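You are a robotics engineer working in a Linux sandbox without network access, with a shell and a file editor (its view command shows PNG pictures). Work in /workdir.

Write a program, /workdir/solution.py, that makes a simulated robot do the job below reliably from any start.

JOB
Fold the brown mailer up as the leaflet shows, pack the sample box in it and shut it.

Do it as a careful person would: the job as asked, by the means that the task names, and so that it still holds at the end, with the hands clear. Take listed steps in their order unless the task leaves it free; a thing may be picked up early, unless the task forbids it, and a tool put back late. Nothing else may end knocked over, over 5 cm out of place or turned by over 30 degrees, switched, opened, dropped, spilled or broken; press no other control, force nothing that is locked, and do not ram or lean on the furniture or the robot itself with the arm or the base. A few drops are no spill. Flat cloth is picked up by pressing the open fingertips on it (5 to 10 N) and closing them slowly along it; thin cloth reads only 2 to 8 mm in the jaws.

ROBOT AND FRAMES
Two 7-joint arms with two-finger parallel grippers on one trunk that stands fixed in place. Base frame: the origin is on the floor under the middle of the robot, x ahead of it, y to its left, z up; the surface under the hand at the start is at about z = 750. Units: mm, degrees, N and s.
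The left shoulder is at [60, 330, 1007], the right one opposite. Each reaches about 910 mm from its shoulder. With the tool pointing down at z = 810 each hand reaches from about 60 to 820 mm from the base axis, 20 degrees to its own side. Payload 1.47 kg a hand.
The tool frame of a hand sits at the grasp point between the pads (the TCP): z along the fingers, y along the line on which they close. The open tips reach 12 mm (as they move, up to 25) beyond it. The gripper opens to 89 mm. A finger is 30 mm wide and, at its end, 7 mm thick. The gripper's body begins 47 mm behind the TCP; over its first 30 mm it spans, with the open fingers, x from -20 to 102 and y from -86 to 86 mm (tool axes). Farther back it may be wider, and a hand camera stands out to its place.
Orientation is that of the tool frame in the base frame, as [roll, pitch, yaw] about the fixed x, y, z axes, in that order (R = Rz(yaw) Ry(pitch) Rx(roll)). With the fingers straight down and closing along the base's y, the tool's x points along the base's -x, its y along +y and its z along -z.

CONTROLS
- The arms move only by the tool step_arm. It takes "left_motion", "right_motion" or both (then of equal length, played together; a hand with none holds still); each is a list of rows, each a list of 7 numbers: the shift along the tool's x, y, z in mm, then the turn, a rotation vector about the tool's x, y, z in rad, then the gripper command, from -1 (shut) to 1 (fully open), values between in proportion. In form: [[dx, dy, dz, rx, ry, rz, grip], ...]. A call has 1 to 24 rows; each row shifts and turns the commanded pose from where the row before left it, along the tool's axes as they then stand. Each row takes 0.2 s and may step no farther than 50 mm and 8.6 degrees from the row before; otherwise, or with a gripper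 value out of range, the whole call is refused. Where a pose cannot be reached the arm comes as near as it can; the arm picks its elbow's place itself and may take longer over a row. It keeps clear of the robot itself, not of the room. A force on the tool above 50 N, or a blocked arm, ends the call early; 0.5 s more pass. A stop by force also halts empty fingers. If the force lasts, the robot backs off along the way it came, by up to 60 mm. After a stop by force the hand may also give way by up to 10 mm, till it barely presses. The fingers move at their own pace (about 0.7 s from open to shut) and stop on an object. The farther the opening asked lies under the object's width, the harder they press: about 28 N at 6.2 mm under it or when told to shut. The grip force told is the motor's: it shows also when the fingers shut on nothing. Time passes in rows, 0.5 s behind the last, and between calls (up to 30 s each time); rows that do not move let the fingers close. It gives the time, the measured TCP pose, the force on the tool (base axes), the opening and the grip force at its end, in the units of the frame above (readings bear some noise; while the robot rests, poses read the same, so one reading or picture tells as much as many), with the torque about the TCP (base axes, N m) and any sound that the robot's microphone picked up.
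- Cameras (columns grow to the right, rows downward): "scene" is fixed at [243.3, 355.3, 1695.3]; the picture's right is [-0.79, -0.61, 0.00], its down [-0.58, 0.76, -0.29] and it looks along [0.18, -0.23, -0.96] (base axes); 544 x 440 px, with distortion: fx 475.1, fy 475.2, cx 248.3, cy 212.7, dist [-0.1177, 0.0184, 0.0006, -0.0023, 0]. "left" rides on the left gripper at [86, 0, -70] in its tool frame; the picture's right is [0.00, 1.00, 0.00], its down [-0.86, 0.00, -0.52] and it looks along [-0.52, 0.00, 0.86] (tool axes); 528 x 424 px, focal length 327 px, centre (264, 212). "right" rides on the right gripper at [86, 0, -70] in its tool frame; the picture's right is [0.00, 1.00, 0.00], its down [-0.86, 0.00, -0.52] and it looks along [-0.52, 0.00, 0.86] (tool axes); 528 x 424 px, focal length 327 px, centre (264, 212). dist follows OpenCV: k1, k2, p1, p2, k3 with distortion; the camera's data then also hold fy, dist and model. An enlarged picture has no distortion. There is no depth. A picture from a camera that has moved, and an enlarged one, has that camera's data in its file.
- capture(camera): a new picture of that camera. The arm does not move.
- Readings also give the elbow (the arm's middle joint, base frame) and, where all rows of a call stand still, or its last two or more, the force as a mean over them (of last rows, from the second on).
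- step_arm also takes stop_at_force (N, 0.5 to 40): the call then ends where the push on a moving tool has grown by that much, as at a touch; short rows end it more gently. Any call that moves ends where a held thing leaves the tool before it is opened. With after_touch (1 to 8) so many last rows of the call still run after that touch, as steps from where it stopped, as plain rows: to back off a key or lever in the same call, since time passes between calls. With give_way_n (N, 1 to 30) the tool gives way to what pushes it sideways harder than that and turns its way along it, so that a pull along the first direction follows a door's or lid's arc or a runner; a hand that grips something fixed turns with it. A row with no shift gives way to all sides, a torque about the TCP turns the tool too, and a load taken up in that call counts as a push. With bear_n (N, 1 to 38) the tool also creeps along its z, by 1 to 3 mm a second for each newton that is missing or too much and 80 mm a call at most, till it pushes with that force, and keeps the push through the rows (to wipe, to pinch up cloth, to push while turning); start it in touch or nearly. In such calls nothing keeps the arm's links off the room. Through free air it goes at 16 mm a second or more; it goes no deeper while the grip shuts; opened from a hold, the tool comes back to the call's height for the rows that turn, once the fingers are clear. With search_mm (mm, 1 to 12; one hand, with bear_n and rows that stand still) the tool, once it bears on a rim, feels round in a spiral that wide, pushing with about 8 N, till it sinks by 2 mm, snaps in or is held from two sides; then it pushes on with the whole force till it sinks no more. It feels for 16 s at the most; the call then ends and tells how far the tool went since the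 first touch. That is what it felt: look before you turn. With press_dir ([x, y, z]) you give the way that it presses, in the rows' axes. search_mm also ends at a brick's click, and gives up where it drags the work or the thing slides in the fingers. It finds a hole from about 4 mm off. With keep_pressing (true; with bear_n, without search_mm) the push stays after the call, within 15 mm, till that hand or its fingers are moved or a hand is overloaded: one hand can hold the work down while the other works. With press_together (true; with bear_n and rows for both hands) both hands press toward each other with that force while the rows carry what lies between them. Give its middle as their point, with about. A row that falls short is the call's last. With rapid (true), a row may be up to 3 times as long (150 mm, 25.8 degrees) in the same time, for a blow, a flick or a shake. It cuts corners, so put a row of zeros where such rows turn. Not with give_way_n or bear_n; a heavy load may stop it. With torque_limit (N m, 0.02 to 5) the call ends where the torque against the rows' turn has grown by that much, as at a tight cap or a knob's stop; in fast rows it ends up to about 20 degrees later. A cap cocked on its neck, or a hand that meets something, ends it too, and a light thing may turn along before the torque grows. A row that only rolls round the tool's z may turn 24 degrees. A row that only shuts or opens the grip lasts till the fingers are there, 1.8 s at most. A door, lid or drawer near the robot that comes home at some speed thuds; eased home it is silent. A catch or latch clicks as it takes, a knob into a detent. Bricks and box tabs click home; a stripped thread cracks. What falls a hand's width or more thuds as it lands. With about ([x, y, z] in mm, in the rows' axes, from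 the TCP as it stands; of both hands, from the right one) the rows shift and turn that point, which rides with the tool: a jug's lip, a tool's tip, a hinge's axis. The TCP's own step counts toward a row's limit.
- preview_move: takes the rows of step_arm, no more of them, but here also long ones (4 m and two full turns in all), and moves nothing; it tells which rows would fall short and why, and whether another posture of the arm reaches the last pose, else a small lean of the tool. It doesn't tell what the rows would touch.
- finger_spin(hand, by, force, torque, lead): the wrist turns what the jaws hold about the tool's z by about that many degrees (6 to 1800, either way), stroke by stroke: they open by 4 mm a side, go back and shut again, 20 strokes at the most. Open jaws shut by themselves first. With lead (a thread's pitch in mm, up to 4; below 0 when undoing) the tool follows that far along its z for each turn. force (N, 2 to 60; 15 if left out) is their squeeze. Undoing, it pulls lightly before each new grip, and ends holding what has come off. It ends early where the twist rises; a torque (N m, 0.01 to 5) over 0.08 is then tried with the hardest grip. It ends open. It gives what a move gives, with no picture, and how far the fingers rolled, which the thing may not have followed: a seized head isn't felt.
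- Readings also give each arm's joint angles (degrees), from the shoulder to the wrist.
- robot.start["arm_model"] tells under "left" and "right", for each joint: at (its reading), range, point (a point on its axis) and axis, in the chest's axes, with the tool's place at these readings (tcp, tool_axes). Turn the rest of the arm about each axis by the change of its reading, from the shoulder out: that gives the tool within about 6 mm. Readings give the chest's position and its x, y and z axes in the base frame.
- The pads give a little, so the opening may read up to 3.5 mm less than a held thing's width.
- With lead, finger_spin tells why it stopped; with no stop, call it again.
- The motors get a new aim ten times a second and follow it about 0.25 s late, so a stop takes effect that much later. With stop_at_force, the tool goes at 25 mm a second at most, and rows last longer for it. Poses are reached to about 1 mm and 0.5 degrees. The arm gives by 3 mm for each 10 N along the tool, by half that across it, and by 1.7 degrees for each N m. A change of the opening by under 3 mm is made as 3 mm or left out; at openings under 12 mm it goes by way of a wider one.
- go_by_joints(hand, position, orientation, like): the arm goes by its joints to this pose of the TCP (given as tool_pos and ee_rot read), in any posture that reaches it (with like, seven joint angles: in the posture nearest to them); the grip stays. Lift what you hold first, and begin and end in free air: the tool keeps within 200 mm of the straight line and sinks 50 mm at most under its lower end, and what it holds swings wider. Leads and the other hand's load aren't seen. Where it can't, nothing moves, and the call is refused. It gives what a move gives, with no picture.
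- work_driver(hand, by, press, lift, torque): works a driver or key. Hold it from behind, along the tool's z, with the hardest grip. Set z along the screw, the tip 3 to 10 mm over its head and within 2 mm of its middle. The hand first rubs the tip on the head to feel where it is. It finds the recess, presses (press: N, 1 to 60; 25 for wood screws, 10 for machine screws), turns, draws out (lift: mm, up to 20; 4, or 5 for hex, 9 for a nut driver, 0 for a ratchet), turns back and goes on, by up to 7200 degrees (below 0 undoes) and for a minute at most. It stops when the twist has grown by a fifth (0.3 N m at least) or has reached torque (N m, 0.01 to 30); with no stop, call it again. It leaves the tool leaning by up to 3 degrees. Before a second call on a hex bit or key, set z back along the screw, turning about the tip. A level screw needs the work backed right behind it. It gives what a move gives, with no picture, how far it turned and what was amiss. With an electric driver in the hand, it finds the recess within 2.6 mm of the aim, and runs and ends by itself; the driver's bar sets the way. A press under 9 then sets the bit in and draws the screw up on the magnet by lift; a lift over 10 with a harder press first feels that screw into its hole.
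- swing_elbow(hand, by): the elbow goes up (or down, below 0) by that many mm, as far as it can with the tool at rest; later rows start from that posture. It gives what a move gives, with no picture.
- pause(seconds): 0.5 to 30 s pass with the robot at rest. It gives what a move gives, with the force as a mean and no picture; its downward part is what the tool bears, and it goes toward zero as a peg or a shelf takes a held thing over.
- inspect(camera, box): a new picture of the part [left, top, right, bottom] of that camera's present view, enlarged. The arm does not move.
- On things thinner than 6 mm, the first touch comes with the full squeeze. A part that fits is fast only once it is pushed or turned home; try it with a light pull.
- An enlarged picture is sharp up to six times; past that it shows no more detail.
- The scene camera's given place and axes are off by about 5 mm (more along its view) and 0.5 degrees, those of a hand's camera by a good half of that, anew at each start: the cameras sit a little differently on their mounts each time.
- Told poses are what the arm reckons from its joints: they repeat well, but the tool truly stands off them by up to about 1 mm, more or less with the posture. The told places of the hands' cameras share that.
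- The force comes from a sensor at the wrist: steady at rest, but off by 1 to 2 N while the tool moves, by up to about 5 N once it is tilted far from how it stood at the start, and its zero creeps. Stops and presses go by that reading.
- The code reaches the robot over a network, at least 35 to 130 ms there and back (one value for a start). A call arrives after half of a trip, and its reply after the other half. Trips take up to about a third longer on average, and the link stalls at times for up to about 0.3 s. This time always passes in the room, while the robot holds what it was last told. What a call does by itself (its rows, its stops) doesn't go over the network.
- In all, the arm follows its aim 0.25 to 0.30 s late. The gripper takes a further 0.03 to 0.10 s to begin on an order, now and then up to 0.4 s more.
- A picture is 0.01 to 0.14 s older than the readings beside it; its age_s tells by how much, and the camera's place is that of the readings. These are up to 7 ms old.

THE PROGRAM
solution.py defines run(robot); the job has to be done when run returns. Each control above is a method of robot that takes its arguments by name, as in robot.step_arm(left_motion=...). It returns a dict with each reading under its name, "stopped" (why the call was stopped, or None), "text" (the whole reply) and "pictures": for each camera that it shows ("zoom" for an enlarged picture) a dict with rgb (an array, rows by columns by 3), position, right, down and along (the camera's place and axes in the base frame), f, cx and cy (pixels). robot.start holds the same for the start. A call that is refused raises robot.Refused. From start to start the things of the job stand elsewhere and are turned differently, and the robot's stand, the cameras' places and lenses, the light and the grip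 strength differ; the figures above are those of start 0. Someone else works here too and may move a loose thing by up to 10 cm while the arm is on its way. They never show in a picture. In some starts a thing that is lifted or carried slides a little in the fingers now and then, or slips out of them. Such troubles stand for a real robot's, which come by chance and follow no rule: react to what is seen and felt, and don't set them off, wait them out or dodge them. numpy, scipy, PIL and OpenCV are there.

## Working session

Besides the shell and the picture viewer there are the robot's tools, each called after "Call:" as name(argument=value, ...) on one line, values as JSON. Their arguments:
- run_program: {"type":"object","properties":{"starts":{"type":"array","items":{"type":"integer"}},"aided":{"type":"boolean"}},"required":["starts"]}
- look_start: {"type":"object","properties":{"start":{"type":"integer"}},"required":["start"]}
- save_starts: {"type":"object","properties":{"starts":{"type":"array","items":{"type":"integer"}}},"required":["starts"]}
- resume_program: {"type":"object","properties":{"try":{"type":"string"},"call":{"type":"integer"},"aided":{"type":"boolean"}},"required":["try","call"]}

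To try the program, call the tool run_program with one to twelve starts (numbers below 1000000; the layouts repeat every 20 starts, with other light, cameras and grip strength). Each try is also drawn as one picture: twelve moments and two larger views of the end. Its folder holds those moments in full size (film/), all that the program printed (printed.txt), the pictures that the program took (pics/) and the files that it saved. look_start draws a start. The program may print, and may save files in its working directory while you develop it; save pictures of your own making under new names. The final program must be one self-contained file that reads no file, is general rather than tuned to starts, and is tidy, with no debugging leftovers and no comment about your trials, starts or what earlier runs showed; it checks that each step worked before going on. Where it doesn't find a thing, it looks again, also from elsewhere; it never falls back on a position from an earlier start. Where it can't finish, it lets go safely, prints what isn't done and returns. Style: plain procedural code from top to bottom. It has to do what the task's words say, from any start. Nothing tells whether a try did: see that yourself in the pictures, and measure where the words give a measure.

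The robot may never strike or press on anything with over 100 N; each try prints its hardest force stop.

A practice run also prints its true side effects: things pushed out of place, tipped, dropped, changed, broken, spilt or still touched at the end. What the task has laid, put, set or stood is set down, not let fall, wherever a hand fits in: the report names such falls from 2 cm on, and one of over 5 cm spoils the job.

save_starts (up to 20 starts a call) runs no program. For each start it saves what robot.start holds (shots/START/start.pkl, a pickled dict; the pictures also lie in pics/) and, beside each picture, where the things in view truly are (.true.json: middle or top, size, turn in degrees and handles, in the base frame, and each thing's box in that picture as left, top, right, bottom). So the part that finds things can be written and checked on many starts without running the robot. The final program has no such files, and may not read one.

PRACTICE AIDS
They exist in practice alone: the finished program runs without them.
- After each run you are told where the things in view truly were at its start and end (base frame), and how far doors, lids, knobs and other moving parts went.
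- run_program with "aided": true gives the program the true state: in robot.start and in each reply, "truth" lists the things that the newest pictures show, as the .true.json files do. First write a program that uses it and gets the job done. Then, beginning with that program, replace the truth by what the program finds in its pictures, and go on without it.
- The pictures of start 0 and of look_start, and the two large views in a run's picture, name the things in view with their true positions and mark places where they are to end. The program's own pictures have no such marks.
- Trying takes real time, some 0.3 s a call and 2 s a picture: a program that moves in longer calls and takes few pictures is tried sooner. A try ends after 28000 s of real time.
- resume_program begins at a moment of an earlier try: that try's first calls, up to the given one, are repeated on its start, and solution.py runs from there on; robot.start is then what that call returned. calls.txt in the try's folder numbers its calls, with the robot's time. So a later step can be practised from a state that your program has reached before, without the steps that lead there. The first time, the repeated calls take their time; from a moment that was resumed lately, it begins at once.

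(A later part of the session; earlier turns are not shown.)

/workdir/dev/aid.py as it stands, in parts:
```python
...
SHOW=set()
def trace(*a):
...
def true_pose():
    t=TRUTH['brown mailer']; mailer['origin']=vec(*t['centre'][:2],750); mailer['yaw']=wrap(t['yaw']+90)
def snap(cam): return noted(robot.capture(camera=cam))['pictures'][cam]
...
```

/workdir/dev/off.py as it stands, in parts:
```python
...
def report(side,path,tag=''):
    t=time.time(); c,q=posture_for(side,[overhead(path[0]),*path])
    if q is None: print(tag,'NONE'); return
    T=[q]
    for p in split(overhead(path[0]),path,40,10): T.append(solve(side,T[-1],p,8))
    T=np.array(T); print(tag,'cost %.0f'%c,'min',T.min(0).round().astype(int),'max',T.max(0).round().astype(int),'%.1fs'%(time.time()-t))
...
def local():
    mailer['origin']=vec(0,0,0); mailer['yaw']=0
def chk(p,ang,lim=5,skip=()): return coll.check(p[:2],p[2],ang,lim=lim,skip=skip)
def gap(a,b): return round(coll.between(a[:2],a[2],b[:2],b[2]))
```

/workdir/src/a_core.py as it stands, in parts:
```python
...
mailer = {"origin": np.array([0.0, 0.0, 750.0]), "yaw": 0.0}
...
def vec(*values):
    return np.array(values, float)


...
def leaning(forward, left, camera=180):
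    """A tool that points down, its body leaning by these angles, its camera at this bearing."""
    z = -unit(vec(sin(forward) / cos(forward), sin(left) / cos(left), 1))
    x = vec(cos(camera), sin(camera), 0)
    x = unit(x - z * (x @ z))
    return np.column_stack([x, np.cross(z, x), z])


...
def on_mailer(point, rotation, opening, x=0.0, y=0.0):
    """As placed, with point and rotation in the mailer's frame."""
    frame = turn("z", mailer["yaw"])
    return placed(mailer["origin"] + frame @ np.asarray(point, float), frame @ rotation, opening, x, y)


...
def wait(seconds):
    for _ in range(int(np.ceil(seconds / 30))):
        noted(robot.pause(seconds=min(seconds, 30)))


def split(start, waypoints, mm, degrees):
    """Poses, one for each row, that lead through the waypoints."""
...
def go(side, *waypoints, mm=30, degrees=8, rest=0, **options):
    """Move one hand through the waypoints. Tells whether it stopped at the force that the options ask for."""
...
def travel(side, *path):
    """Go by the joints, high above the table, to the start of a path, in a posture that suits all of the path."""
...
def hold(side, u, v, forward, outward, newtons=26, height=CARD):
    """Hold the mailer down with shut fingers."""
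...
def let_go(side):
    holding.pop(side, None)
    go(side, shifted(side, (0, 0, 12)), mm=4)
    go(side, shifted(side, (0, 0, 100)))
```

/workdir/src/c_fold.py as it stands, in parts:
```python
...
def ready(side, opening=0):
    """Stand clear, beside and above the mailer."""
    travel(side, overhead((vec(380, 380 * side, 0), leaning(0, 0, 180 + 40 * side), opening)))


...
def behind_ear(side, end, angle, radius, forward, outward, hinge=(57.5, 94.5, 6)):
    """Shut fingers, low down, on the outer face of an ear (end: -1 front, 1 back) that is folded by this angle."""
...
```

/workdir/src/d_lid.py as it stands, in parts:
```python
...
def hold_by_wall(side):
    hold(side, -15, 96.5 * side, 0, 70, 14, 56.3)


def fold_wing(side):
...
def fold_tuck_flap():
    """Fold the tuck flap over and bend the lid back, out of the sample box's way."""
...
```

Call:
resume_program(try="039_start10", call=330, aided=true)

```text
start 10: the program ran to its end; ended at 767 s after 28 calls; force stops 0; side effects: none; picture: runs/040_start10/film.png
truly, at the start (base frame, mm): brown mailer middle [356.0, 41.0, 751.0], turned -87.0 degrees; sample box middle [395.0, -272.0, 763.0], turned -69.0 degrees; brown mailer inside top [360.0, 41.0, 753.0], turned -87.0 degrees; brown mailer left back ear middle [431.0, 165.0, 751.0], turned to 0.0 degrees (shut 90.0, open 0.0); brown mailer left lid wing middle [515.0, 156.0, 751.0], turned to 0.0 degrees (shut 90.0, open 0.0); brown mailer left outer wall middle [349.0, 166.0, 751.0], turned to -0.0 degrees (shut 90.0, open 0.0); brown mailer left wall top middle [347.0, 196.0, 751.0], turned to 0.0 degrees (shut 90.0, open 0.0); brown mailer left inner wall middle [346.0, 225.0, 751.0], turned to 0.0 degrees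 (shut 90.0, open 0.0); brown mailer back wall middle [439.0, 45.0, 751.0], turned to -0.0 degrees (shut 90.0, open 0.0); brown mailer lid middle [520.0, 50.0, 751.0], turned to -0.0 degrees (shut 90.0, open 0.0); brown mailer left front ear middle [267.0, 156.0, 751.0], turned to -0.0 degrees (shut 90.0, open 0.0); brown mailer tuck flap middle [597.0, 54.0, 751.0], turned to -0.0 degrees (shut 90.0, open 0.0); brown mailer front wall middle [273.0, 36.0, 751.0], turned to 0.0 degrees (shut 90.0, open 0.0); brown mailer right inner wall middle [366.0, -143.0, 751.0], turned to 0.0 degrees (shut 90.0, open 0.0); brown mailer right wall top middle [364.0, -114.0, 751.0], turned to 0.0 degrees (shut 90.0, open 0.0); brown mailer right back ear middle [444.0, -74.0, 751.0], turned to 0.0 degrees (shut 90.0, open 0.0)
truly, at the end (base frame, mm): brown mailer middle [412.0, 44.0, 751.0], turned -84.0 degrees; sample box middle [395.0, -272.0, 763.0], turned -69.0 degrees; brown mailer inside top [416.0, 44.0, 753.0], turned -84.0 degrees; brown mailer left lid wing middle [457.0, 155.0, 861.0], turned to 6.9 degrees (shut 90.0, open 0.0); brown mailer left wall top middle [402.0, 139.0, 805.0], turned to 90.3 degrees (shut 90.0, open 0.0); brown mailer left outer wall middle [402.0, 142.0, 778.0], turned to 89.5 degrees (shut 90.0, open 0.0); brown mailer left inner wall middle [403.0, 135.0, 778.0], turned to 89.0 degrees (shut 90.0, open 0.0); brown mailer tuck flap middle [471.0, 50.0, 937.0], turned to 0.9 degrees (shut 90.0, open 0.0); brown mailer right lid wing middle [481.0, -56.0, 861.0], turned to 0.1 degrees (shut 90.0, open 0.0); brown mailer lid middle [470.0, 50.0, 859.0], turned to -0.7 degrees (shut 90.0, open 0.0); brown mailer right wall top middle [422.0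, -51.0, 805.0], turned to 90.1 degrees (shut 90.0, open 0.0); brown mailer right outer wall middle [422.0, -54.0, 778.0], turned to 89.5 degrees (shut 90.0, open 0.0); brown mailer back wall middle [468.0, 50.0, 778.0], turned to 89.4 degrees (shut 90.0, open 0.0); brown mailer front wall middle [356.0, 38.0, 778.0], turned to 90.6 degrees (shut 90.0, open 0.0)
truly, parts that move: brown mailer left back ear turns from 90 (shut) to 0 (open) degrees: 0 at the start, 0 to 0 on the way, 0 at the end; brown mailer left lid wing turns from 90 (shut) to 0 (open) degrees: 0 at the start, 0 to 6.9 on the way, 6.9 at the end; brown mailer left outer wall turns from 90 (shut) to 0 (open) degrees: -0 at the start, -0 to 89.5 on the way, 89.5 at the end; brown mailer left wall top turns from 90 (shut) to 0 (open) degrees: 0 at the start, 0 to 90.4 on the way, 90.3 at the end; brown mailer left inner wall turns from 90 (shut) to 0 (open) degrees: 0 at the start, 0 to 89 on the way, 89 at the end; brown mailer back wall turns from 90 (shut) to 0 (open) degrees: -0 at the start, -0 to 89.4 on the way, 89.4 at the end; brown mailer lid turns from 90 (shut) to 0 (open) degrees: -0 at the start, -0.8 to -0 on the way, -0.7 at the end; brown mailer left front ear turns from 90 (shut) to 0 (open) degrees: -0 at the start, -0 to -0 on the way, -0 at the end
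```

```bash
cd /workdir; dev/l 220
```

```text
runs/040_start10
718s start d0,0,-0,0|F=91 B=88 rI=2|L-2.0,-0.6,25.5
731s rolled 28.9 d0,0,-0,0|F=91 B=88 rI=58|L-1.7,-0.8,25.4 R-0.1,1.0,1.5
732s (100, 12, 0, 24) 25.1 d0,0,-0,0|F=91 B=88 rI=63|L-1.8,-0.8,25.4 R0.1,3.2,-3.6
734s (100, 16, 0, 20) 20.8 d0,0,-0,0|F=91 B=88 rI=79|L-1.5,-0.9,25.4 R-0.8,1.7,-3.7
  ! stopped in row 3 (right hand): the held thing left the tool; the commanded pose is now the measured one
   ~ heard: click, click
742s (100, 20, 0, 16) 16.5 d1,1,-0,0|F=91 B=89 rI=99|L-2.2,-0.6,25.6
743s (99.5, 24, 0, 12) 13.2 d1,1,-0,0|F=91 B=89 rI=99|L-1.9,-0.6,25.9
745s pinched 9.7 d1,1,-0,0|F=91 B=89 rI=99|L-1.9,-0.7,25.8 R-0.7,1.4,0.2
747s open d1,1,-0,0|F=91 B=89 rI=98|L-1.9,-0.7,25.8
754s top d1,1,-0,0|F=91 B=89 rI=89|L-1.3,-0.7,25.1 R-4.0,-5.2,20.9
766s done d1,1,-0,0|F=91 B=89 rO=90 rW=90 rI=89|L-0.9,-0.6,-0.7
```

```bash
cd /workdir
tail -1 runs/040_start10/calls.txt; dev/mk <<'E'
snap('scene'); true_pose(); SHOW.update('F B Lid T rG lG'.split()); trace('start')
hold_by_wall(1); snap('scene'); trace('held')
fold_wing(-1)
let_go(1); ready(1); ready(-1); snap('scene'); trace('done')
E
```

```text
358 766.6 s capture
```

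Call:
resume_program(try="040_start10", call=358, aided=true)

```text
start 10: the program ran to its end; ended at 793 s after 17 calls; force stops 1, the hardest at 58 N; side effects: pk mailer left roll is still touched; pk mailer flap is still touched; pk mailer right dust is still touched; pk mailer left side is still touched; picture: runs/041_start10/film.png
truly, at the start (base frame, mm): brown mailer middle [356.0, 41.0, 751.0], turned -87.0 degrees; sample box middle [395.0, -272.0, 763.0], turned -69.0 degrees; brown mailer inside top [360.0, 41.0, 753.0], turned -87.0 degrees; brown mailer left back ear middle [431.0, 165.0, 751.0], turned to 0.0 degrees (shut 90.0, open 0.0); brown mailer left lid wing middle [515.0, 156.0, 751.0], turned to 0.0 degrees (shut 90.0, open 0.0); brown mailer left outer wall middle [349.0, 166.0, 751.0], turned to -0.0 degrees (shut 90.0, open 0.0); brown mailer left wall top middle [347.0, 196.0, 751.0], turned to 0.0 degrees (shut 90.0, open 0.0); brown mailer left inner wall middle [346.0, 225.0, 751.0], turned to 0.0 degrees (shut 90.0, open 0.0); brown mailer back wall middle [439.0, 45.0, 751.0], turned to -0.0 degrees (shut 90.0, open 0.0); brown mailer lid middle [520.0, 50.0, 751.0], turned to -0.0 degrees (shut 90.0, open 0.0); brown mailer left front ear middle [267.0, 156.0, 751.0], turned to -0.0 degrees (shut 90.0, open 0.0); brown mailer tuck flap middle [597.0, 54.0, 751.0], turned to -0.0 degrees (shut 90.0, open 0.0); brown mailer front wall middle [273.0, 36.0, 751.0], turned to 0.0 degrees (shut 90.0, open 0.0); brown mailer right inner wall middle [366.0, -143.0, 751.0], turned to 0.0 degrees (shut 90.0, open 0.0); brown mailer right wall top middle [364.0, -114.0, 751.0], turned to 0.0 degrees (shut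 90.0, open 0.0); brown mailer right back ear middle [444.0, -74.0, 751.0], turned to 0.0 degrees (shut 90.0, open 0.0)
truly, at the end (base frame, mm): brown mailer middle [390.0, 46.0, 766.0], turned -97.0 degrees; brown mailer inside top [394.0, 46.0, 767.0], turned -97.0 degrees; brown mailer right lid wing middle [416.0, -48.0, 886.0], turned to 5.4 degrees (shut 90.0, open 0.0); brown mailer left wall top middle [403.0, 146.0, 804.0], turned to 90.2 degrees (shut 90.0, open 0.0); brown mailer left inner wall middle [402.0, 139.0, 779.0], turned to 89.0 degrees (shut 90.0, open 0.0); brown mailer left lid wing middle [441.0, 161.0, 855.0], turned to 6.9 degrees (shut 90.0, open 0.0); brown mailer left back ear middle [433.0, 139.0, 776.0], turned to 90.1 degrees (shut 90.0, open 0.0); brown mailer right wall top middle [379.0, -40.0, 832.0], turned to 90.1 degrees (shut 90.0, open 0.0); brown mailer right back ear middle [410.0, -48.0, 804.0], turned to 89.5 degrees (shut 90.0, open 0.0); brown mailer right outer wall middle [379.0, -47.0, 806.0], turned to 89.5 degrees (shut 90.0, open 0.0); brown mailer lid middle [431.0, 56.0, 870.0], turned to 15.7 degrees (shut 90.0, open 0.0); brown mailer right front ear middle [348.0, -40.0, 804.0], turned to 89.6 degrees (shut 90.0, open 0.0); brown mailer front wall middle [335.0, 57.0, 792.0], turned to 90.5 degrees (shut 90.0, open 0.0); brown mailer tuck flap middle [410.0, 70.0, 944.0], turned to -1.0 degrees (shut 90.0, open 0.0); brown mailer back wall middle [446.0, 43.0, 792.0], turned to 91.4 degrees (shut 90.0, open 0.0); leaflet middle [808.0, 123.0, 883.0], turned -85.0 degrees
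truly, parts that move: brown mailer left back ear turns from 90 (shut) to 0 (open) degrees: 0 at the start, 0 to 90.1 on the way, 90.1 at the end; brown mailer left lid wing turns from 90 (shut) to 0 (open) degrees: 0 at the start, 0 to 6.9 on the way, 6.9 at the end; brown mailer left outer wall turns from 90 (shut) to 0 (open) degrees: -0 at the start, -0 to -0 on the way, -0 at the end; brown mailer left wall top turns from 90 (shut) to 0 (open) degrees: 0 at the start, 0 to 90.3 on the way, 90.2 at the end; brown mailer left inner wall turns from 90 (shut) to 0 (open) degrees: 0 at the start, 0 to 89 on the way, 89 at the end; brown mailer back wall turns from 90 (shut) to 0 (open) degrees: -0 at the start, -0 to 91.4 on the way, 91.4 at the end; brown mailer lid turns from 90 (shut) to 0 (open) degrees: -0 at the start, -0.7 to 15.7 on the way, 15.7 at the end; brown mailer left front ear turns from 90 (shut) to 0 (open) degrees: -0 at the start, -0 to -0 on the way, -0 at the end
```

```bash
cd /workdir; dev/l 220
```

```text
runs/041_start10
767s start d0,0,-0,0|F=91 B=89 lG=7|L-0.9,-0.6,-0.7
779s held d0,0,-0,0|F=91 B=89 lG=7|L1.3,-1.9,11.5
787s 0 d0,0,-0,0|F=90 B=89 lG=7|L-0.5,-1.1,11.8 R0.8,0.1,-0.2
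789s 50 d-7,-2,1,-4|F=90 B=91 Lid=7 lG=7 rG=8|L-0.1,-2.4,11.7 R2.2,-1.5,0.6
790s 75 d-16,-5,3,-9 tilt2|F=90 B=91 Lid=9 lG=7 rG=6|L0.1,-3.1,11.3 R1.3,-1.4,1.1
792s 90 d-15,-5,6,-8 tilt4|F=90 B=91 Lid=15 lG=7 rG=6|L-1.2,0.3,11.6 R-1.4,-13.1,12.4
  ! stopped in row 6 (right hand): the force on the tool passed its limit at 58 N (the readings are from after the stop); the commanded pose is now the measured one
TROUBLE the right hand ran into something
793s end d-22,4,15,-13 tilt8|F=90 B=91 Lid=16 T=-1 lG=7 rG=6|L-2.3,2.1,3.8 R-0.1,-2.4,2.8
```

```bash
cd /workdir; cat dev/off.py dev/coll.py
```

```text
# offline access to the sources
import glob,pickle,time
for f in sorted(glob.glob('/workdir/src/*.py')): exec(open(f).read())
np.set_printoptions(precision=1,suppress=True,linewidth=200)
_d=pickle.load(open('/workdir/shots/10/start.pkl','rb')); last.update(_d); arm_model.update(_d['arm_model'])
def trace(*a): pass
def report(side,path,tag=''):
    t=time.time(); c,q=posture_for(side,[overhead(path[0]),*path])
    if q is None: print(tag,'NONE'); return
    T=[q]
    for p in split(overhead(path[0]),path,40,10): T.append(solve(side,T[-1],p,8))
    T=np.array(T); print(tag,'cost %.0f'%c,'min',T.min(0).round().astype(int),'max',T.max(0).round().astype(int),'%.1fs'%(time.time()-t))
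import sys; sys.path.insert(0,'/workdir/dev'); import coll
def local():
    mailer['origin']=vec(0,0,0); mailer['yaw']=0
def chk(p,ang,lim=5,skip=()): return coll.check(p[:2],p[2],ang,lim=lim,skip=skip)
def gap(a,b): return round(coll.between(a[:2],a[2],b[:2],b[2]))
import sys; sys.path.insert(0,'/workdir/dev')
from lib import *
import builtins; print=builtins.print
def mir(p): return [(u,-v) for u,v in p][::-1]
def sym(p): return p+mir(p)
PAN={'base':(None,None,sym([(-56.5,98),(56.5,98)])),
 'F':('base',('u',-56.5,1),sym([(-109.7,95.5),(-56.5,95.5)])),
 'B':('base',('u',56.5,-1),sym([(56.5,95.5),(110,95.5)])),
 'Lid':('B',('u',110,-1),sym([(110,88),(219.5,88)])),
 'T':('Lid',('u',219.5,-1),sym([(219.5,82.8),(245,82.8),(260,76),(266.7,60)]))}
ear=[(3.3,94.5),(3.3,143.7),(7.3,147.7),(35.5,147.7),(49.5,123),(51,94.5)]
for s,c in ((1,'l'),(-1,'r')):
    f=(lambda p:p) if s>0 else mir
    PAN[c+'FE']=('F',('v',94.5*s,s),f([(-56.5-a,v) for a,v in ear]))
    PAN[c+'BE']=('B',('v',94.5*s,s),f([(56.5+a,v) for a,v in ear]))
    PAN[c+'O']=('base',('v',98*s,s),f([(-58.2,98),(-58.2,151.5),(58.2,151.5),(58.2,98)]))
    PAN[c+'W']=(c+'O',('v',151.5*s,s),f([(-54.2,151.5),(-54.2,158),(54.2,158),(54.2,151.5)]))
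    PAN[c+'I']=(c+'W',('v',158*s,s),f([(-54,158),(-51,209.7),(-40,212.7),(40,212.7),(51,209.7),(54,158)]))
    PAN[c+'G']=('Lid',('v',87*s,s),f([(112.5,87),(114,93),(124,109),(137,120),(159,131.3),(198,131.3),(213,87)]))
def frames(ang):
    F={}
    for k,(par,h,poly) in PAN.items():
        if par is None: F[k]=(A(0,0,0),np.eye(3)); continue
        t,R=F[par]; a=ang.get(k,0)*h[2]
        r=Ry(a) if h[0]=='u' else Rx(a); c=A(h[1],0,1.4) if h[0]=='u' else A(0,h[1],1.4)
        F[k]=(t+R@(c-r@c),R@r)
    return F
def boxpts(x,y,z,s=3):
    g=[np.linspace(a,b,max(2,int(abs(b-a)/s)+1)) for a,b in (x,y,z)]
    P=np.stack(np.meshgrid(*g,indexing='ij'),-1); m=np.ones(P.shape[:3],bool); m[1:-1,1:-1,1:-1]=False
    return P[m]
def bar(a,b,r,hx):
    out=[]
    for t in np.linspace(0,1,12):
        c=a+(b-a)*t
        for th in np.linspace(0,2*np.pi,12,endpoint=False):
            for x in np.linspace(-hx,hx,7): out.append((x,c[0]+r*np.cos(th),c[1]+r*np.sin(th)))
    return np.array(out)
import functools
@functools.lru_cache(None)
def grip(w):
    t=tip(w); h=w/2; G={}
    for s,n in ((1,'+'),(-1,'-')):
        m=A(1,s,1)
        G['pad'+n]=boxpts((-15,15),(h,h+7),(t-40,t),1.5)*m
        G['back'+n]=boxpts((-7.5,7.5),(h+7,h+13.5),(t-40,t-9))*m
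        G['link'+n]=np.vstack([bar(A(h+11,t-46),A(h+26,t-61),7.5,8),bar(A(h+11,t-46),A(20,-76),5.5,15)])*m
        k=A(h+26,t-61); d=unit(k-A(35,-91)); e=k+A(d[1],-d[0])*18-d*10
        G['knuck'+n]=np.vstack([bar(k,e,7,7),bar(e,A(35,-91),6,7)])*m
    b=boxpts((-1,1),(-52,52),(-155,-47),4); b=np.vstack([boxpts((-25,25),(-52,52),(-155,-47),4)])
    b[:,0]=b[:,0]/25*(24.5+(-47-b[:,2])/108*12.5)+2.5*(155+b[:,2])/108
    b[:,0]*=np.where(abs(b[:,1])>35,1-(abs(b[:,1])-35)/17*.35,1); G['body']=b
    G['bbox']=boxpts((-58,-30),(-22,22),(-120,-85),4)
    G['cam']=np.vstack([boxpts((-14,14),(-13,13),(-22,0))@Ry(-31).T+A(86,0,-73),np.linspace(A(36,0,-120),A(80,0,-90),20)])
    G['wrist']=np.array([(42*np.cos(a),42*np.sin(a),z) for a in np.linspace(0,6.28,40) for z in np.arange(-290,-155,5)])
    return G
def pdist(Q,poly):
    poly=np.array(poly,float); a=poly; b=np.roll(poly,-1,0); d=b-a
    q=Q[:,None,:2]-a; t=np.clip((q*d).sum(-1)/(d*d).sum(-1),0,1); e=np.linalg.norm(q-t[...,None]*d,axis=-1).min(1)
    cr=d[:,0]*q[...,1]-d[:,1]*q[...,0]; e[(cr>=0).all(1)|(cr<=0).all(1)]=0
    return np.where(e>0,np.hypot(e,np.maximum(abs(Q[:,2]-1.4)-1.4,0)),abs(Q[:,2]-1.4)-1.4)
def check(ps,w,ang,lim=6,skip=()):
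    "ps=(p,R) in mailer frame"
    F=frames(ang); out=[]
    for g,P in grip(round(w)).items():
        X=ps[0]+P@ps[1].T
        if X[:,2].min()<lim and g[:3]not in('pad','bac'): out.append((X[:,2].min(),g,'table'))
        for k,(t,R) in F.items():
            if k in skip: continue
            Q=(X-t)@R; Q=Q[abs(Q[:,2]-1.4)<lim+1.4]
            if len(Q):
                d=pdist(Q,PAN[k][2]).min()
                if d<lim: out.append((d,g,k))
    return ' '.join(f'{g}/{k}:{d:.0f}' for d,g,k in sorted(out))
def between(a,wa,b,wb):
    from scipy.spatial import cKDTree
    X=[np.vstack([p+P@R.T for P in grip(round(w)).values()]) for (p,R),w in ((a,wa),(b,wb))]
    return cKDTree(X[0]).query(X[1])[0].min()
def hand(lu,lv,cam):
    return axes(-A(np.tan(np.radians(lu)),np.tan(np.radians(lv)),1),A(np.cos(np.radians(cam)),np.sin(np.radians(cam)),0))
```

```bash
cd /workdir; cat > /tmp/t.py <<'E'
exec(open('/workdir/dev/off.py').read()); local()
BOX=dict(F=90,B=90,lFE=90,rFE=90,lBE=90,rBE=90,lO=90,rO=90,lW=90,rW=90,lI=90,rI=90)
keys = ((-30, 36, 5, 42), (0, 34, 0, 42), (50, 36, -12, 35), (75, 38, -20, 25), (90, 38, -24, 18), (125, 38, -22, 8), (160, 39, -22, 0), (182, 39, -22, 0))
path=[behind_ear(-1,1,*k,hinge=(59,87,92)) for k in keys]
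for k,p in zip(keys,path): print(k,chk(p,dict(BOX,rG=k[0]),8,('rG',)))
for v,fw,out in ((50,0,60),(50,0,45),(50,-20,45),(40,0,55),(40,-25,45),(30,-25,45)):
    R=leaning(fw,out); h=on_mailer((-55,v,54.6),R,0,0,7)
    print(v,fw,out,chk(h,BOX,8),[gap(h,p) for p in path])
    mailer['origin']=vec(420,0,750); report(1,[on_mailer((-55,v,54.6),R,0,0,7)]); local()
E
python /tmp/t.py
```

```text
(-30, 36, 5, 42) 
(0, 34, 0, 42) 
(50, 36, -12, 35) 
(75, 38, -20, 25) 
(90, 38, -24, 18) pad+/Lid:8
(125, 38, -22, 8) 
(160, 39, -22, 0) 
(182, 39, -22, 0) pad+/Lid:-1 pad-/Lid:-1 back+/Lid:6 back-/Lid:6 bbox/T:8
50 0 60 back+/F:-1 pad+/F:0 pad-/F:6 [194, 187, 174, 158, 148, 111, 92, 84]
 cost 17 min [  96  -83 -114  152  -65   14 -137] max [ 104  -79  -70  157  -42   38 -123] 0.0s
50 0 45 pad+/F:0 back+/F:2 pad-/F:5 [193, 185, 171, 152, 129, 89, 71, 64]
 cost 15 min [  93  -60 -102  147  -33    6 -144] max [ 113  -50  -59  158  -22   41 -129] 0.0s
50 -20 45 pad+/F:-1 back+/F:2 pad-/F:4 [194, 187, 173, 157, 135, 93, 80, 77]
 cost 31 min [  96  -75 -105  154 -118   20  -96] max [108 -66 -59 160 -61  43 -74] 0.0s
40 0 55 back+/F:-1 pad+/F:-1 pad-/F:6 [186, 178, 164, 148, 135, 94, 76, 70]
 cost 14 min [  94  -67 -109  152  -36    3 -151] max [ 113  -61  -65  159  -24   33 -132] 0.0s
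40 -25 45 pad+/F:-1 back+/F:2 pad-/F:4 [187, 179, 165, 149, 128, 86, 75, 69]
 cost 32 min [  96  -72 -104  155 -130   20  -89] max [111 -62 -58 159 -67  39 -61] 0.0s
30 -25 45 pad+/F:-1 back+/F:2 pad-/F:4 [180, 171, 157, 140, 120, 78, 68, 59]
 cost 32 min [  99  -70 -103  154 -131   20  -87] max [114 -61 -58 158 -68  38 -57] 0.0s
```

```bash
cd /workdir; python - <<'E'
s=open('src/d_lid.py').read()
s=s.replace("hold(side, -15, 96.5 * side, 0, 70, 14, 56.3)","hold(side, -56.5, 45 * side, 0, 45, 20, 54.6)")
open('src/d_lid.py','w').write(s)
E
dev/mk <<'E'
snap('scene'); true_pose(); SHOW.update('F B Lid T rG lG'.split()); trace('start')
hold_by_wall(1); snap('scene'); trace('held')
fold_wing(-1)
let_go(1); ready(1); ready(-1); snap('scene'); trace('done')
E
```

```text
(no output)
```

Call:
resume_program(try="040_start10", call=358, aided=true)

```text
start 10: the program ran to its end; ended at 821 s after 28 calls; force stops 0; side effects: none; picture: runs/042_start10/film.png
truly, at the start (base frame, mm): brown mailer middle [356.0, 41.0, 751.0], turned -87.0 degrees; sample box middle [395.0, -272.0, 763.0], turned -69.0 degrees; brown mailer inside top [360.0, 41.0, 753.0], turned -87.0 degrees; brown mailer left back ear middle [431.0, 165.0, 751.0], turned to 0.0 degrees (shut 90.0, open 0.0); brown mailer left lid wing middle [515.0, 156.0, 751.0], turned to 0.0 degrees (shut 90.0, open 0.0); brown mailer left outer wall middle [349.0, 166.0, 751.0], turned to -0.0 degrees (shut 90.0, open 0.0); brown mailer left wall top middle [347.0, 196.0, 751.0], turned to 0.0 degrees (shut 90.0, open 0.0); brown mailer left inner wall middle [346.0, 225.0, 751.0], turned to 0.0 degrees (shut 90.0, open 0.0); brown mailer back wall middle [439.0, 45.0, 751.0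], turned to -0.0 degrees (shut 90.0, open 0.0); brown mailer lid middle [520.0, 50.0, 751.0], turned to -0.0 degrees (shut 90.0, open 0.0); brown mailer left front ear middle [267.0, 156.0, 751.0], turned to -0.0 degrees (shut 90.0, open 0.0); brown mailer tuck flap middle [597.0, 54.0, 751.0], turned to -0.0 degrees (shut 90.0, open 0.0); brown mailer front wall middle [273.0, 36.0, 751.0], turned to 0.0 degrees (shut 90.0, open 0.0); brown mailer right inner wall middle [366.0, -143.0, 751.0], turned to 0.0 degrees (shut 90.0, open 0.0); brown mailer right wall top middle [364.0, -114.0, 751.0], turned to 0.0 degrees (shut 90.0, open 0.0); brown mailer right back ear middle [444.0, -74.0, 751.0], turned to 0.0 degrees (shut 90.0, open 0.0)
truly, at the end (base frame, mm): brown mailer middle [415.0, 47.0, 751.0], turned -82.0 degrees; sample box middle [395.0, -272.0, 763.0], turned -69.0 degrees; brown mailer inside top [419.0, 48.0, 753.0], turned -82.0 degrees; brown mailer left lid wing middle [455.0, 160.0, 861.0], turned to 6.9 degrees (shut 90.0, open 0.0); brown mailer left wall top middle [402.0, 141.0, 805.0], turned to 90.2 degrees (shut 90.0, open 0.0); brown mailer left outer wall middle [401.0, 145.0, 778.0], turned to 89.5 degrees (shut 90.0, open 0.0); brown mailer tuck flap middle [473.0, 56.0, 937.0], turned to 0.9 degrees (shut 90.0, open 0.0); brown mailer left inner wall middle [402.0, 138.0, 778.0], turned to 89.0 degrees (shut 90.0, open 0.0); brown mailer lid middle [473.0, 56.0, 859.0], turned to 0.2 degrees (shut 90.0, open 0.0); brown mailer right lid wing middle [467.0, -35.0, 861.0], turned to 83.5 degrees (shut 90.0, open 0.0); brown mailer right wall top middle [429.0, -47.0, 805.0], turned to 90.1 degrees (shut 90.0, open 0.0); brown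 mailer right outer wall middle [430.0, -50.0, 778.0], turned to 89.5 degrees (shut 90.0, open 0.0); brown mailer back wall middle [472.0, 55.0, 778.0], turned to 89.2 degrees (shut 90.0, open 0.0); brown mailer front wall middle [359.0, 39.0, 778.0], turned to 89.3 degrees (shut 90.0, open 0.0)
truly, parts that move: brown mailer left back ear turns from 90 (shut) to 0 (open) degrees: 0 at the start, 0 to 0 on the way, 0 at the end; brown mailer left lid wing turns from 90 (shut) to 0 (open) degrees: 0 at the start, 0 to 6.9 on the way, 6.9 at the end; brown mailer left outer wall turns from 90 (shut) to 0 (open) degrees: -0 at the start, -0 to 89.5 on the way, 89.5 at the end; brown mailer left wall top turns from 90 (shut) to 0 (open) degrees: 0 at the start, 0 to 90.3 on the way, 90.2 at the end; brown mailer left inner wall turns from 90 (shut) to 0 (open) degrees: 0 at the start, 0 to 89 on the way, 89 at the end; brown mailer back wall turns from 90 (shut) to 0 (open) degrees: -0 at the start, -0 to 91.5 on the way, 89.2 at the end; brown mailer lid turns from 90 (shut) to 0 (open) degrees: -0 at the start, -8.1 to 9.7 on the way, 0.2 at the end; brown mailer left front ear turns from 90 (shut) to 0 (open) degrees: -0 at the start, -0 to -0 on the way, -0 at the end
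```

```bash
cd /workdir; dev/l 220
```

```text
runs/042_start10
767s start d0,0,-0,0|F=91 B=89 lG=7|L-0.9,-0.6,-0.7
778s held d0,0,1,0|F=91 B=89 lG=7|L-0.5,-1.7,17.4
786s 0 d0,0,1,0|F=90 B=89 lG=7|L-0.4,-1.6,17.2 R0.8,0.2,-0.5
788s 50 d0,0,3,0 tilt3|F=91 B=92 Lid=10 lG=7 rG=17|L-3.1,-0.9,17.6 R3.2,0.2,1.5
789s 75 d0,0,3,0 tilt3|F=91 B=92 Lid=7 lG=7 rG=57|L-2.4,-0.9,17.5 R2.4,-2.5,1.5
790s 90 d0,0,2,0 tilt2|F=91 B=91 Lid=7 lG=7 rG=85|L-1.4,-1.3,17.3 R1.5,-4.9,1.5
792s 125 d3,3,2,2 tilt2|F=90 B=91 lG=7 rG=118|L-0.4,-1.2,17.1 R-0.1,-2.6,0.5
794s 160 d3,3,1,2|F=89 B=89 Lid=-3 lG=7 rG=145|L1.5,-2.2,16.6 R-1.6,-2.0,0.9
796s 182 d3,3,1,2|F=89 B=89 Lid=-3 lG=7 rG=172|L1.3,-2.3,16.6 R-1.6,-1.4,0.6
812s wing d3,3,1,2 tilt1|F=89 B=89 lG=7 rG=84|L-0.4,-1.3,17.0 R0.2,-0.8,0.3
821s done d3,3,-0,2|F=89 B=89 lG=7 rG=84|L-1.0,-0.7,-0.8
```

```bash
cd /workdir; dev/mk <<'E'
snap('scene'); true_pose(); SHOW.update('F B Lid T rG lG'.split()); trace('start')
hold(-1,-30,-96.5,0,70,26,56.3); snap('scene'); trace('held')
side=1
keys = ((-30, 36, 5, 42), (0, 34, 0, 42), (50, 36, -12, 35), (75, 38, -20, 25), (90, 38, -24, 18), (125, 38, -22, 8), (160, 39, -22, 0), (182, 39, -22, 0),(190,39,-22,0),(198,39,-22,0))
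path = [behind_ear(side, 1, *key, hinge=(59, 87, 100 if key[0]>80 else 92)) for key in keys]
back_off = lambda pose: (pose[0] - pose[1][:, 2] * 90, pose[1], 0)
travel(side, back_off(path[0]), *path)
go(side, back_off(path[0]))
go(side, path[0], mm=20)
for key, pose in zip(keys[1:], path[1:]):
    go(side, pose, mm=8, rest=2)
    trace(key[0])
wait(30); trace('waited')
for key, pose in list(zip(keys, path))[-2:2:-1]:
    go(side, pose, mm=4, rest=2)
    trace(key[0])
go(side, back_off(path[3]), mm=20); trace('off')
let_go(-1); ready(1); ready(-1); snap('scene'); trace('done'); wait(30); trace('later')
E
```

```text
(no output)
```

Call:
resume_program(try="042_start10", call=386, aided=true)

```text
start 10: the program ran to its end; ended at 848 s after 17 calls; force stops 1, the hardest at 62 N; side effects: pk mailer right side is still touched; pk mailer flap is still touched; pk mailer left dust is still touched; picture: runs/043_start10/film.png
truly, at the start (base frame, mm): brown mailer middle [356.0, 41.0, 751.0], turned -87.0 degrees; sample box middle [395.0, -272.0, 763.0], turned -69.0 degrees; brown mailer inside top [360.0, 41.0, 753.0], turned -87.0 degrees; brown mailer left back ear middle [431.0, 165.0, 751.0], turned to 0.0 degrees (shut 90.0, open 0.0); brown mailer left lid wing middle [515.0, 156.0, 751.0], turned to 0.0 degrees (shut 90.0, open 0.0); brown mailer left outer wall middle [349.0, 166.0, 751.0], turned to -0.0 degrees (shut 90.0, open 0.0); brown mailer left wall top middle [347.0, 196.0, 751.0], turned to 0.0 degrees (shut 90.0, open 0.0); brown mailer left inner wall middle [346.0, 225.0, 751.0], turned to 0.0 degrees (shut 90.0, open 0.0); brown mailer back wall middle [439.0, 45.0, 751.0], turned to -0.0 degrees (shut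 90.0, open 0.0); brown mailer lid middle [520.0, 50.0, 751.0], turned to -0.0 degrees (shut 90.0, open 0.0); brown mailer left front ear middle [267.0, 156.0, 751.0], turned to -0.0 degrees (shut 90.0, open 0.0); brown mailer tuck flap middle [597.0, 54.0, 751.0], turned to -0.0 degrees (shut 90.0, open 0.0); brown mailer front wall middle [273.0, 36.0, 751.0], turned to 0.0 degrees (shut 90.0, open 0.0); brown mailer right inner wall middle [366.0, -143.0, 751.0], turned to 0.0 degrees (shut 90.0, open 0.0); brown mailer right wall top middle [364.0, -114.0, 751.0], turned to 0.0 degrees (shut 90.0, open 0.0); brown mailer right back ear middle [444.0, -74.0, 751.0], turned to 0.0 degrees (shut 90.0, open 0.0)
truly, at the end (base frame, mm): brown mailer middle [390.0, 49.0, 770.0], turned -71.0 degrees; sample box middle [395.0, -272.0, 763.0], turned -69.0 degrees; brown mailer inside top [394.0, 50.0, 771.0], turned -71.0 degrees; brown mailer left lid wing middle [398.0, 141.0, 894.0], turned to 12.6 degrees (shut 90.0, open 0.0); brown mailer right wall top middle [422.0, -48.0, 804.0], turned to 90.1 degrees (shut 90.0, open 0.0); brown mailer right front ear middle [390.0, -54.0, 777.0], turned to 90.8 degrees (shut 90.0, open 0.0); brown mailer right outer wall middle [422.0, -47.0, 778.0], turned to 90.4 degrees (shut 90.0, open 0.0); brown mailer right lid wing middle [445.0, -45.0, 854.0], turned to 83.8 degrees (shut 90.0, open 0.0); brown mailer left wall top middle [363.0, 128.0, 839.0], turned to 90.2 degrees (shut 90.0, open 0.0); brown mailer lid middle [435.0, 43.0, 874.0], turned to 13.1 degrees (shut 90.0, open 0.0); brown mailer left outer wall middle [360.0, 136.0, 814.0], turned to 89.5 degrees (shut 90.0, open 0.0); brown mailer left inner wall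 middle [363.0, 129.0, 813.0], turned to 89.0 degrees (shut 90.0, open 0.0); brown mailer tuck flap middle [421.0, 24.0, 948.0], turned to -0.3 degrees (shut 90.0, open 0.0); brown mailer back wall middle [444.0, 62.0, 796.0], turned to 91.5 degrees (shut 90.0, open 0.0); brown mailer front wall middle [337.0, 26.0, 795.0], turned to 89.4 degrees (shut 90.0, open 0.0); leaflet middle [808.0, 123.0, 883.0], turned -85.0 degrees
truly, parts that move: brown mailer left back ear turns from 90 (shut) to 0 (open) degrees: 0 at the start, 0 to 0 on the way, 0 at the end; brown mailer left lid wing turns from 90 (shut) to 0 (open) degrees: 0 at the start, 0 to 20.8 on the way, 12.6 at the end; brown mailer left outer wall turns from 90 (shut) to 0 (open) degrees: -0 at the start, -0 to 89.5 on the way, 89.5 at the end; brown mailer left wall top turns from 90 (shut) to 0 (open) degrees: 0 at the start, 0 to 90.3 on the way, 90.2 at the end; brown mailer left inner wall turns from 90 (shut) to 0 (open) degrees: 0 at the start, 0 to 89 on the way, 89 at the end; brown mailer back wall turns from 90 (shut) to 0 (open) degrees: -0 at the start, -0 to 91.5 on the way, 91.5 at the end; brown mailer lid turns from 90 (shut) to 0 (open) degrees: -0 at the start, -8.1 to 14.6 on the way, 13.1 at the end; brown mailer left front ear turns from 90 (shut) to 0 (open) degrees: -0 at the start, -0 to -0 on the way, -0 at the end
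```

```bash
cd /workdir; dev/l 220; tail -1 runs/042_start10/calls.txt
```

```text
runs/043_start10
821s start d0,0,-0,0|F=89 B=89 lG=7 rG=84|L-1.0,-0.7,-0.9
835s held d0,0,-0,0|F=89 B=89 lG=7 rG=84|L-0.8,-0.7,-0.8 R1.4,-1.7,22.1
842s 0 d1,6,-0,-1|F=89 B=90 lG=7 rG=84|L-0.1,-1.7,-0.4 R1.1,-0.4,-0.7
844s 50 d-13,10,-0,6|F=89 B=90 Lid=2 lG=10 rG=84|L-0.3,-1.5,-0.7 R1.2,-0.3,-0.8
846s 75 d-20,10,3,10 tilt1|F=89 B=91 Lid=6 lG=11 rG=84|L-0.7,1.7,1.2 R1.7,-1.9,-1.2
847s 90 d-15,9,10,7 tilt6|F=89 B=92 Lid=15 T=-2 lG=21 rG=84|L-2.9,10.2,9.3 R1.2,-7.3,-1.3
  ! stopped in row 5 (left hand): the force on the tool passed its limit at 62 N (the readings are from after the stop); the commanded pose is now the measured one
TROUBLE the left hand ran into something
848s end d-24,6,19,10 tilt11|F=89 B=91 Lid=13 lG=13 rG=84|L-0.4,0.1,1.6 R1.5,-1.3,-1.8
386 821.0 s capture
```

```bash
cd /workdir; cat > /tmp/t.py <<'E'
exec(open('/workdir/dev/off.py').read()); local()
BOX=dict(F=90,B=90,lFE=90,rFE=90,lBE=90,rBE=90,lO=90,rO=90,lW=90,rW=90,lI=90,rI=90)
keys = ((-30, 36, 5, 42), (0, 34, 0, 42), (50, 36, -12, 35), (75, 38, -20, 30), (90, 38, -24, 28), (125, 38, -24, 25), (160, 39, -24, 22), (182, 39, -24, 22))
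path=[behind_ear(-1,1,*k,hinge=(59,87,92 if k[0]<80 else 102)) for k in keys]
for k,p in zip(keys,path): print(k,chk(p,dict(BOX,rG=k[0]),8,('rG',)))
for u,v,fw,out in ((-32,15,-3,20),(-32,15,-3,15),(-32,20,-3,15),(-25,20,-8,15)):
    R=leaning(fw,out); h=on_mailer((u,v,2.8),R,0,15,7)
    print(u,v,fw,out,chk(h,dict(BOX,lG=90),12),[gap(h,p) for p in path])
for x in (365,420,480):
  mailer['origin']=vec(x,0,750)
  report(-1,[behind_ear(-1,1,*k,hinge=(59,87,92 if k[0]<80 else 102)) for k in keys])
E
python /tmp/t.py
```

```text
(-30, 36, 5, 42) 
(0, 34, 0, 42) 
(50, 36, -12, 35) 
(75, 38, -20, 30) 
(90, 38, -24, 28) 
(125, 38, -24, 25) 
(160, 39, -24, 22) 
(182, 39, -24, 22) pad-/Lid:-1 pad+/Lid:-1 back-/Lid:7 back+/Lid:7
-32 15 -3 20 pad+/base:0 pad-/base:2 body/lG:3 bbox/lG:6 back+/base:7 body/lI:8 body/lW:9 knuck+/lI:9 body/F:9 knuck+/lW:10 body/lFE:12 [125, 116, 103, 88, 80, 49, 41, 30]
-32 15 -3 15 pad+/base:0 pad-/base:2 body/lG:5 back+/base:7 body/F:12 [120, 111, 97, 81, 73, 43, 30, 16]
-32 20 -3 15 pad+/base:0 pad-/base:2 body/lG:4 back+/base:7 knuck+/lI:9 body/lI:10 knuck+/lW:10 body/lW:10 body/F:12 [124, 115, 101, 86, 78, 47, 35, 21]
-25 20 -8 15 pad+/base:0 pad-/base:2 back+/base:8 knuck+/lI:9 body/lI:9 knuck+/lW:10 body/lG:10 body/lW:10 bbox/lG:12 body/F:12 [123, 114, 101, 86, 78, 47, 35, 23]
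 cost 39 min [  94  -83  -92  125  -91   34 -133] max [115 -49 -68 158 -39  66 -76] 0.1s
 cost 38 min [ 102  -83  -92  114  -90   34 -136] max [121 -52 -72 149 -40  68 -83] 0.1s
 cost 36 min [ 111  -74 -106  101  -67   13 -148] max [133 -29 -82 141 -29  67 -98] 0.1s
```

```bash
cd /workdir; dev/mk <<'E'
snap('scene'); true_pose(); SHOW.update('F B Lid T rG lG'.split()); trace('start')
hold(-1,-27,-18,-7,16); snap('scene'); trace('held')
side=1
keys = ((-30, 36, 5, 42), (0, 34, 0, 42), (50, 36, -12, 35), (75, 38, -20, 30), (90, 38, -24, 28), (125, 38, -24, 25), (160, 39, -24, 22), (182, 39, -24, 22),(190,39,-24,22),(198,39,-24,22))
path = [behind_ear(side, 1, *key, hinge=(59, 87, 102 if key[0]>80 else 92)) for key in keys]
back_off = lambda pose: (pose[0] - pose[1][:, 2] * 90, pose[1], 0)
travel(side, back_off(path[0]), *path)
go(side, back_off(path[0]))
go(side, path[0], mm=20)
for key, pose in zip(keys[1:], path[1:]):
    go(side, pose, mm=8, rest=2)
    trace(key[0])
wait(30); trace('waited')
for key, pose in list(zip(keys, path))[-2:2:-1]:
    go(side, pose, mm=4, rest=2)
    trace(key[0])
go(side, back_off(path[3]), mm=20); trace('off')
let_go(-1); ready(1); ready(-1); snap('scene'); trace('done'); wait(30); trace('later')
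E
```

```text
(no output)
```

Call:
resume_program(try="042_start10", call=386, aided=true)

```text
start 10: the program ran to its end; ended at 943 s after 38 calls; force stops 0; side effects: none; picture: runs/044_start10/film.png
truly, at the start (base frame, mm): brown mailer middle [356.0, 41.0, 751.0], turned -87.0 degrees; sample box middle [395.0, -272.0, 763.0], turned -69.0 degrees; brown mailer inside top [360.0, 41.0, 753.0], turned -87.0 degrees; brown mailer left back ear middle [431.0, 165.0, 751.0], turned to 0.0 degrees (shut 90.0, open 0.0); brown mailer left lid wing middle [515.0, 156.0, 751.0], turned to 0.0 degrees (shut 90.0, open 0.0); brown mailer left outer wall middle [349.0, 166.0, 751.0], turned to -0.0 degrees (shut 90.0, open 0.0); brown mailer left wall top middle [347.0, 196.0, 751.0], turned to 0.0 degrees (shut 90.0, open 0.0); brown mailer left inner wall middle [346.0, 225.0, 751.0], turned to 0.0 degrees (shut 90.0, open 0.0); brown mailer back wall middle [439.0, 45.0, 751.0], turned to -0.0 degrees (shut 90.0, open 0.0); brown mailer lid middle [520.0, 50.0, 751.0], turned to -0.0 degrees (shut 90.0, open 0.0); brown mailer left front ear middle [267.0, 156.0, 751.0], turned to -0.0 degrees (shut 90.0, open 0.0); brown mailer tuck flap middle [597.0, 54.0, 751.0], turned to -0.0 degrees (shut 90.0, open 0.0); brown mailer front wall middle [273.0, 36.0, 751.0], turned to 0.0 degrees (shut 90.0, open 0.0); brown mailer right inner wall middle [366.0, -143.0, 751.0], turned to 0.0 degrees (shut 90.0, open 0.0); brown mailer right wall top middle [364.0, -114.0, 751.0], turned to 0.0 degrees (shut 90.0, open 0.0); brown mailer right back ear middle [444.0, -74.0, 751.0], turned to 0.0 degrees (shut 90.0, open 0.0)
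truly, at the end (base frame, mm): brown mailer middle [416.0, 48.0, 751.0], turned -82.0 degrees; sample box middle [395.0, -272.0, 763.0], turned -69.0 degrees; brown mailer inside top [420.0, 48.0, 753.0], turned -82.0 degrees; brown mailer left lid wing middle [444.0, 135.0, 861.0], turned to 103.5 degrees (shut 90.0, open 0.0); brown mailer left wall top middle [402.0, 142.0, 805.0], turned to 90.1 degrees (shut 90.0, open 0.0); brown mailer left outer wall middle [402.0, 145.0, 778.0], turned to 89.5 degrees (shut 90.0, open 0.0); brown mailer tuck flap middle [477.0, 56.0, 937.0], turned to 0.8 degrees (shut 90.0, open 0.0); brown mailer left inner wall middle [403.0, 138.0, 778.0], turned to 89.1 degrees (shut 90.0, open 0.0); brown mailer lid middle [474.0, 56.0, 859.0], turned to -1.5 degrees (shut 90.0, open 0.0); brown mailer right lid wing middle [468.0, -35.0, 861.0], turned to 83.6 degrees (shut 90.0, open 0.0); brown mailer right wall top middle [429.0, -47.0, 805.0], turned to 90.1 degrees (shut 90.0, open 0.0); brown mailer right outer wall middle [430.0, -50.0, 778.0], turned to 89.5 degrees (shut 90.0, open 0.0); brown mailer back wall middle [472.0, 56.0, 778.0], turned to 89.3 degrees (shut 90.0, open 0.0); brown mailer front wall middle [359.0, 39.0, 778.0], turned to 89.5 degrees (shut 90.0, open 0.0)
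truly, parts that move: brown mailer left back ear turns from 90 (shut) to 0 (open) degrees: 0 at the start, 0 to 0 on the way, 0 at the end; brown mailer left lid wing turns from 90 (shut) to 0 (open) degrees: 0 at the start, 0 to 172 on the way, 103.5 at the end; brown mailer left outer wall turns from 90 (shut) to 0 (open) degrees: -0 at the start, -0 to 89.5 on the way, 89.5 at the end; brown mailer left wall top turns from 90 (shut) to 0 (open) degrees: 0 at the start, 0 to 90.2 on the way, 90.1 at the end; brown mailer left inner wall turns from 90 (shut) to 0 (open) degrees: 0 at the start, 0 to 89.1 on the way, 89.1 at the end; brown mailer back wall turns from 90 (shut) to 0 (open) degrees: -0 at the start, -0 to 91.5 on the way, 89.3 at the end; brown mailer lid turns from 90 (shut) to 0 (open) degrees: -0 at the start, -10.6 to 6.8 on the way, -1.5 at the end; brown mailer left front ear turns from 90 (shut) to 0 (open) degrees: -0 at the start, -0 to -0 on the way, -0 at the end
```

```bash
cd /workdir; dev/l 220; tail -1 runs/044_start10/calls.txt
```

```text
runs/044_start10
821s start d0,0,-0,0|F=89 B=89 lG=7 rG=84|L-1.0,-0.7,-0.9
838s held d0,0,-0,0|F=89 B=89 lG=7|L-1.1,-0.6,-0.9 R0.4,-1.4,25.4
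846s 0 d0,0,-0,0|F=89 B=89 lG=7|L-0.2,-1.6,-0.4 R0.4,-1.4,25.5
848s 50 d0,0,-0,0|F=89 B=92 Lid=7 lG=31|L2.2,0.7,-1.7 R0.4,-1.5,25.6
850s 75 d0,0,-0,0|F=89 B=92 Lid=6 lG=65|L1.3,1.0,-1.1 R0.3,-1.4,25.6
852s 90 d0,0,-0,0|F=89 B=91 Lid=2 lG=88|L-0.2,1.8,-2.5 R0.3,-1.8,25.7
854s 125 d0,0,-0,0|F=89 B=91 lG=126|L-1.2,0.6,-0.9 R0.3,-1.4,25.5
855s 160 d0,0,-0,0|F=89 B=89 Lid=-3 lG=155|L-1.7,-0.2,-1.1 R0.3,-1.4,25.5
857s 182 d0,0,-0,0|F=89 B=88 Lid=-6 lG=172|L-2.2,-0.3,-1.3 R0.3,-1.3,25.4
858s 190 d0,0,-0,0|F=89 B=87 Lid=-8 lG=172|L-2.8,-1.1,-1.6 R0.4,-1.4,25.5
859s 198 d0,0,-0,0|F=89 B=86 Lid=-11 lG=172|L-3.6,-2.1,-1.7 R0.5,-1.2,25.4
890s waited d1,1,-0,0|F=90 B=86 Lid=-11 lG=172|L-3.4,-2.2,-1.6 R0.7,-0.9,25.2
891s 190 d1,1,-0,0|F=90 B=87 Lid=-8 lG=172|L-2.3,-0.8,-0.3 R0.9,-0.6,25.0
892s 182 d1,1,-0,0|F=90 B=88 Lid=-5 lG=172|L-1.6,-1.4,-1.0 R0.9,-0.6,25.0
895s 160 d1,1,-0,0|F=90 B=88 Lid=-4 lG=152|L-1.3,-1.0,-1.2 R0.9,-0.7,25.0
897s 125 d1,1,-0,0|F=90 B=89 Lid=-2 lG=123|L-0.9,-0.9,-1.1 R0.9,-0.8,25.1
900s 90 d1,1,-0,0|F=90 B=89 Lid=-2 lG=104|L-0.5,-1.5,-1.2 R0.8,-0.7,25.1
902s 75 d1,1,-0,0|F=90 B=89 Lid=-2 lG=104|L-0.5,-1.6,-0.9 R0.8,-0.8,25.1
903s off d1,1,-0,0|F=90 B=89 Lid=-2 lG=104|L-0.5,-1.6,-1.3 R1.0,-1.0,25.1
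913s done d1,1,-0,0|F=90 B=89 Lid=-2 lG=104 rG=84|L-0.8,-1.0,-0.9
943s later d1,1,-0,0|F=90 B=89 Lid=-2 lG=104 rG=84|L-0.8,-0.9,-0.9
424 943.4 s pause
```

```bash
cd /workdir
dev/mk <<'E'
snap('scene'); true_pose(); SHOW.update('F B Lid T rG lG'.split()); trace('start')
hold_by_wall(1); snap('scene'); trace('held')
fold_tuck_flap()
let_go(1); ready(1); ready(-1); snap('scene'); trace('done')
E
```

```text
(no output)
```

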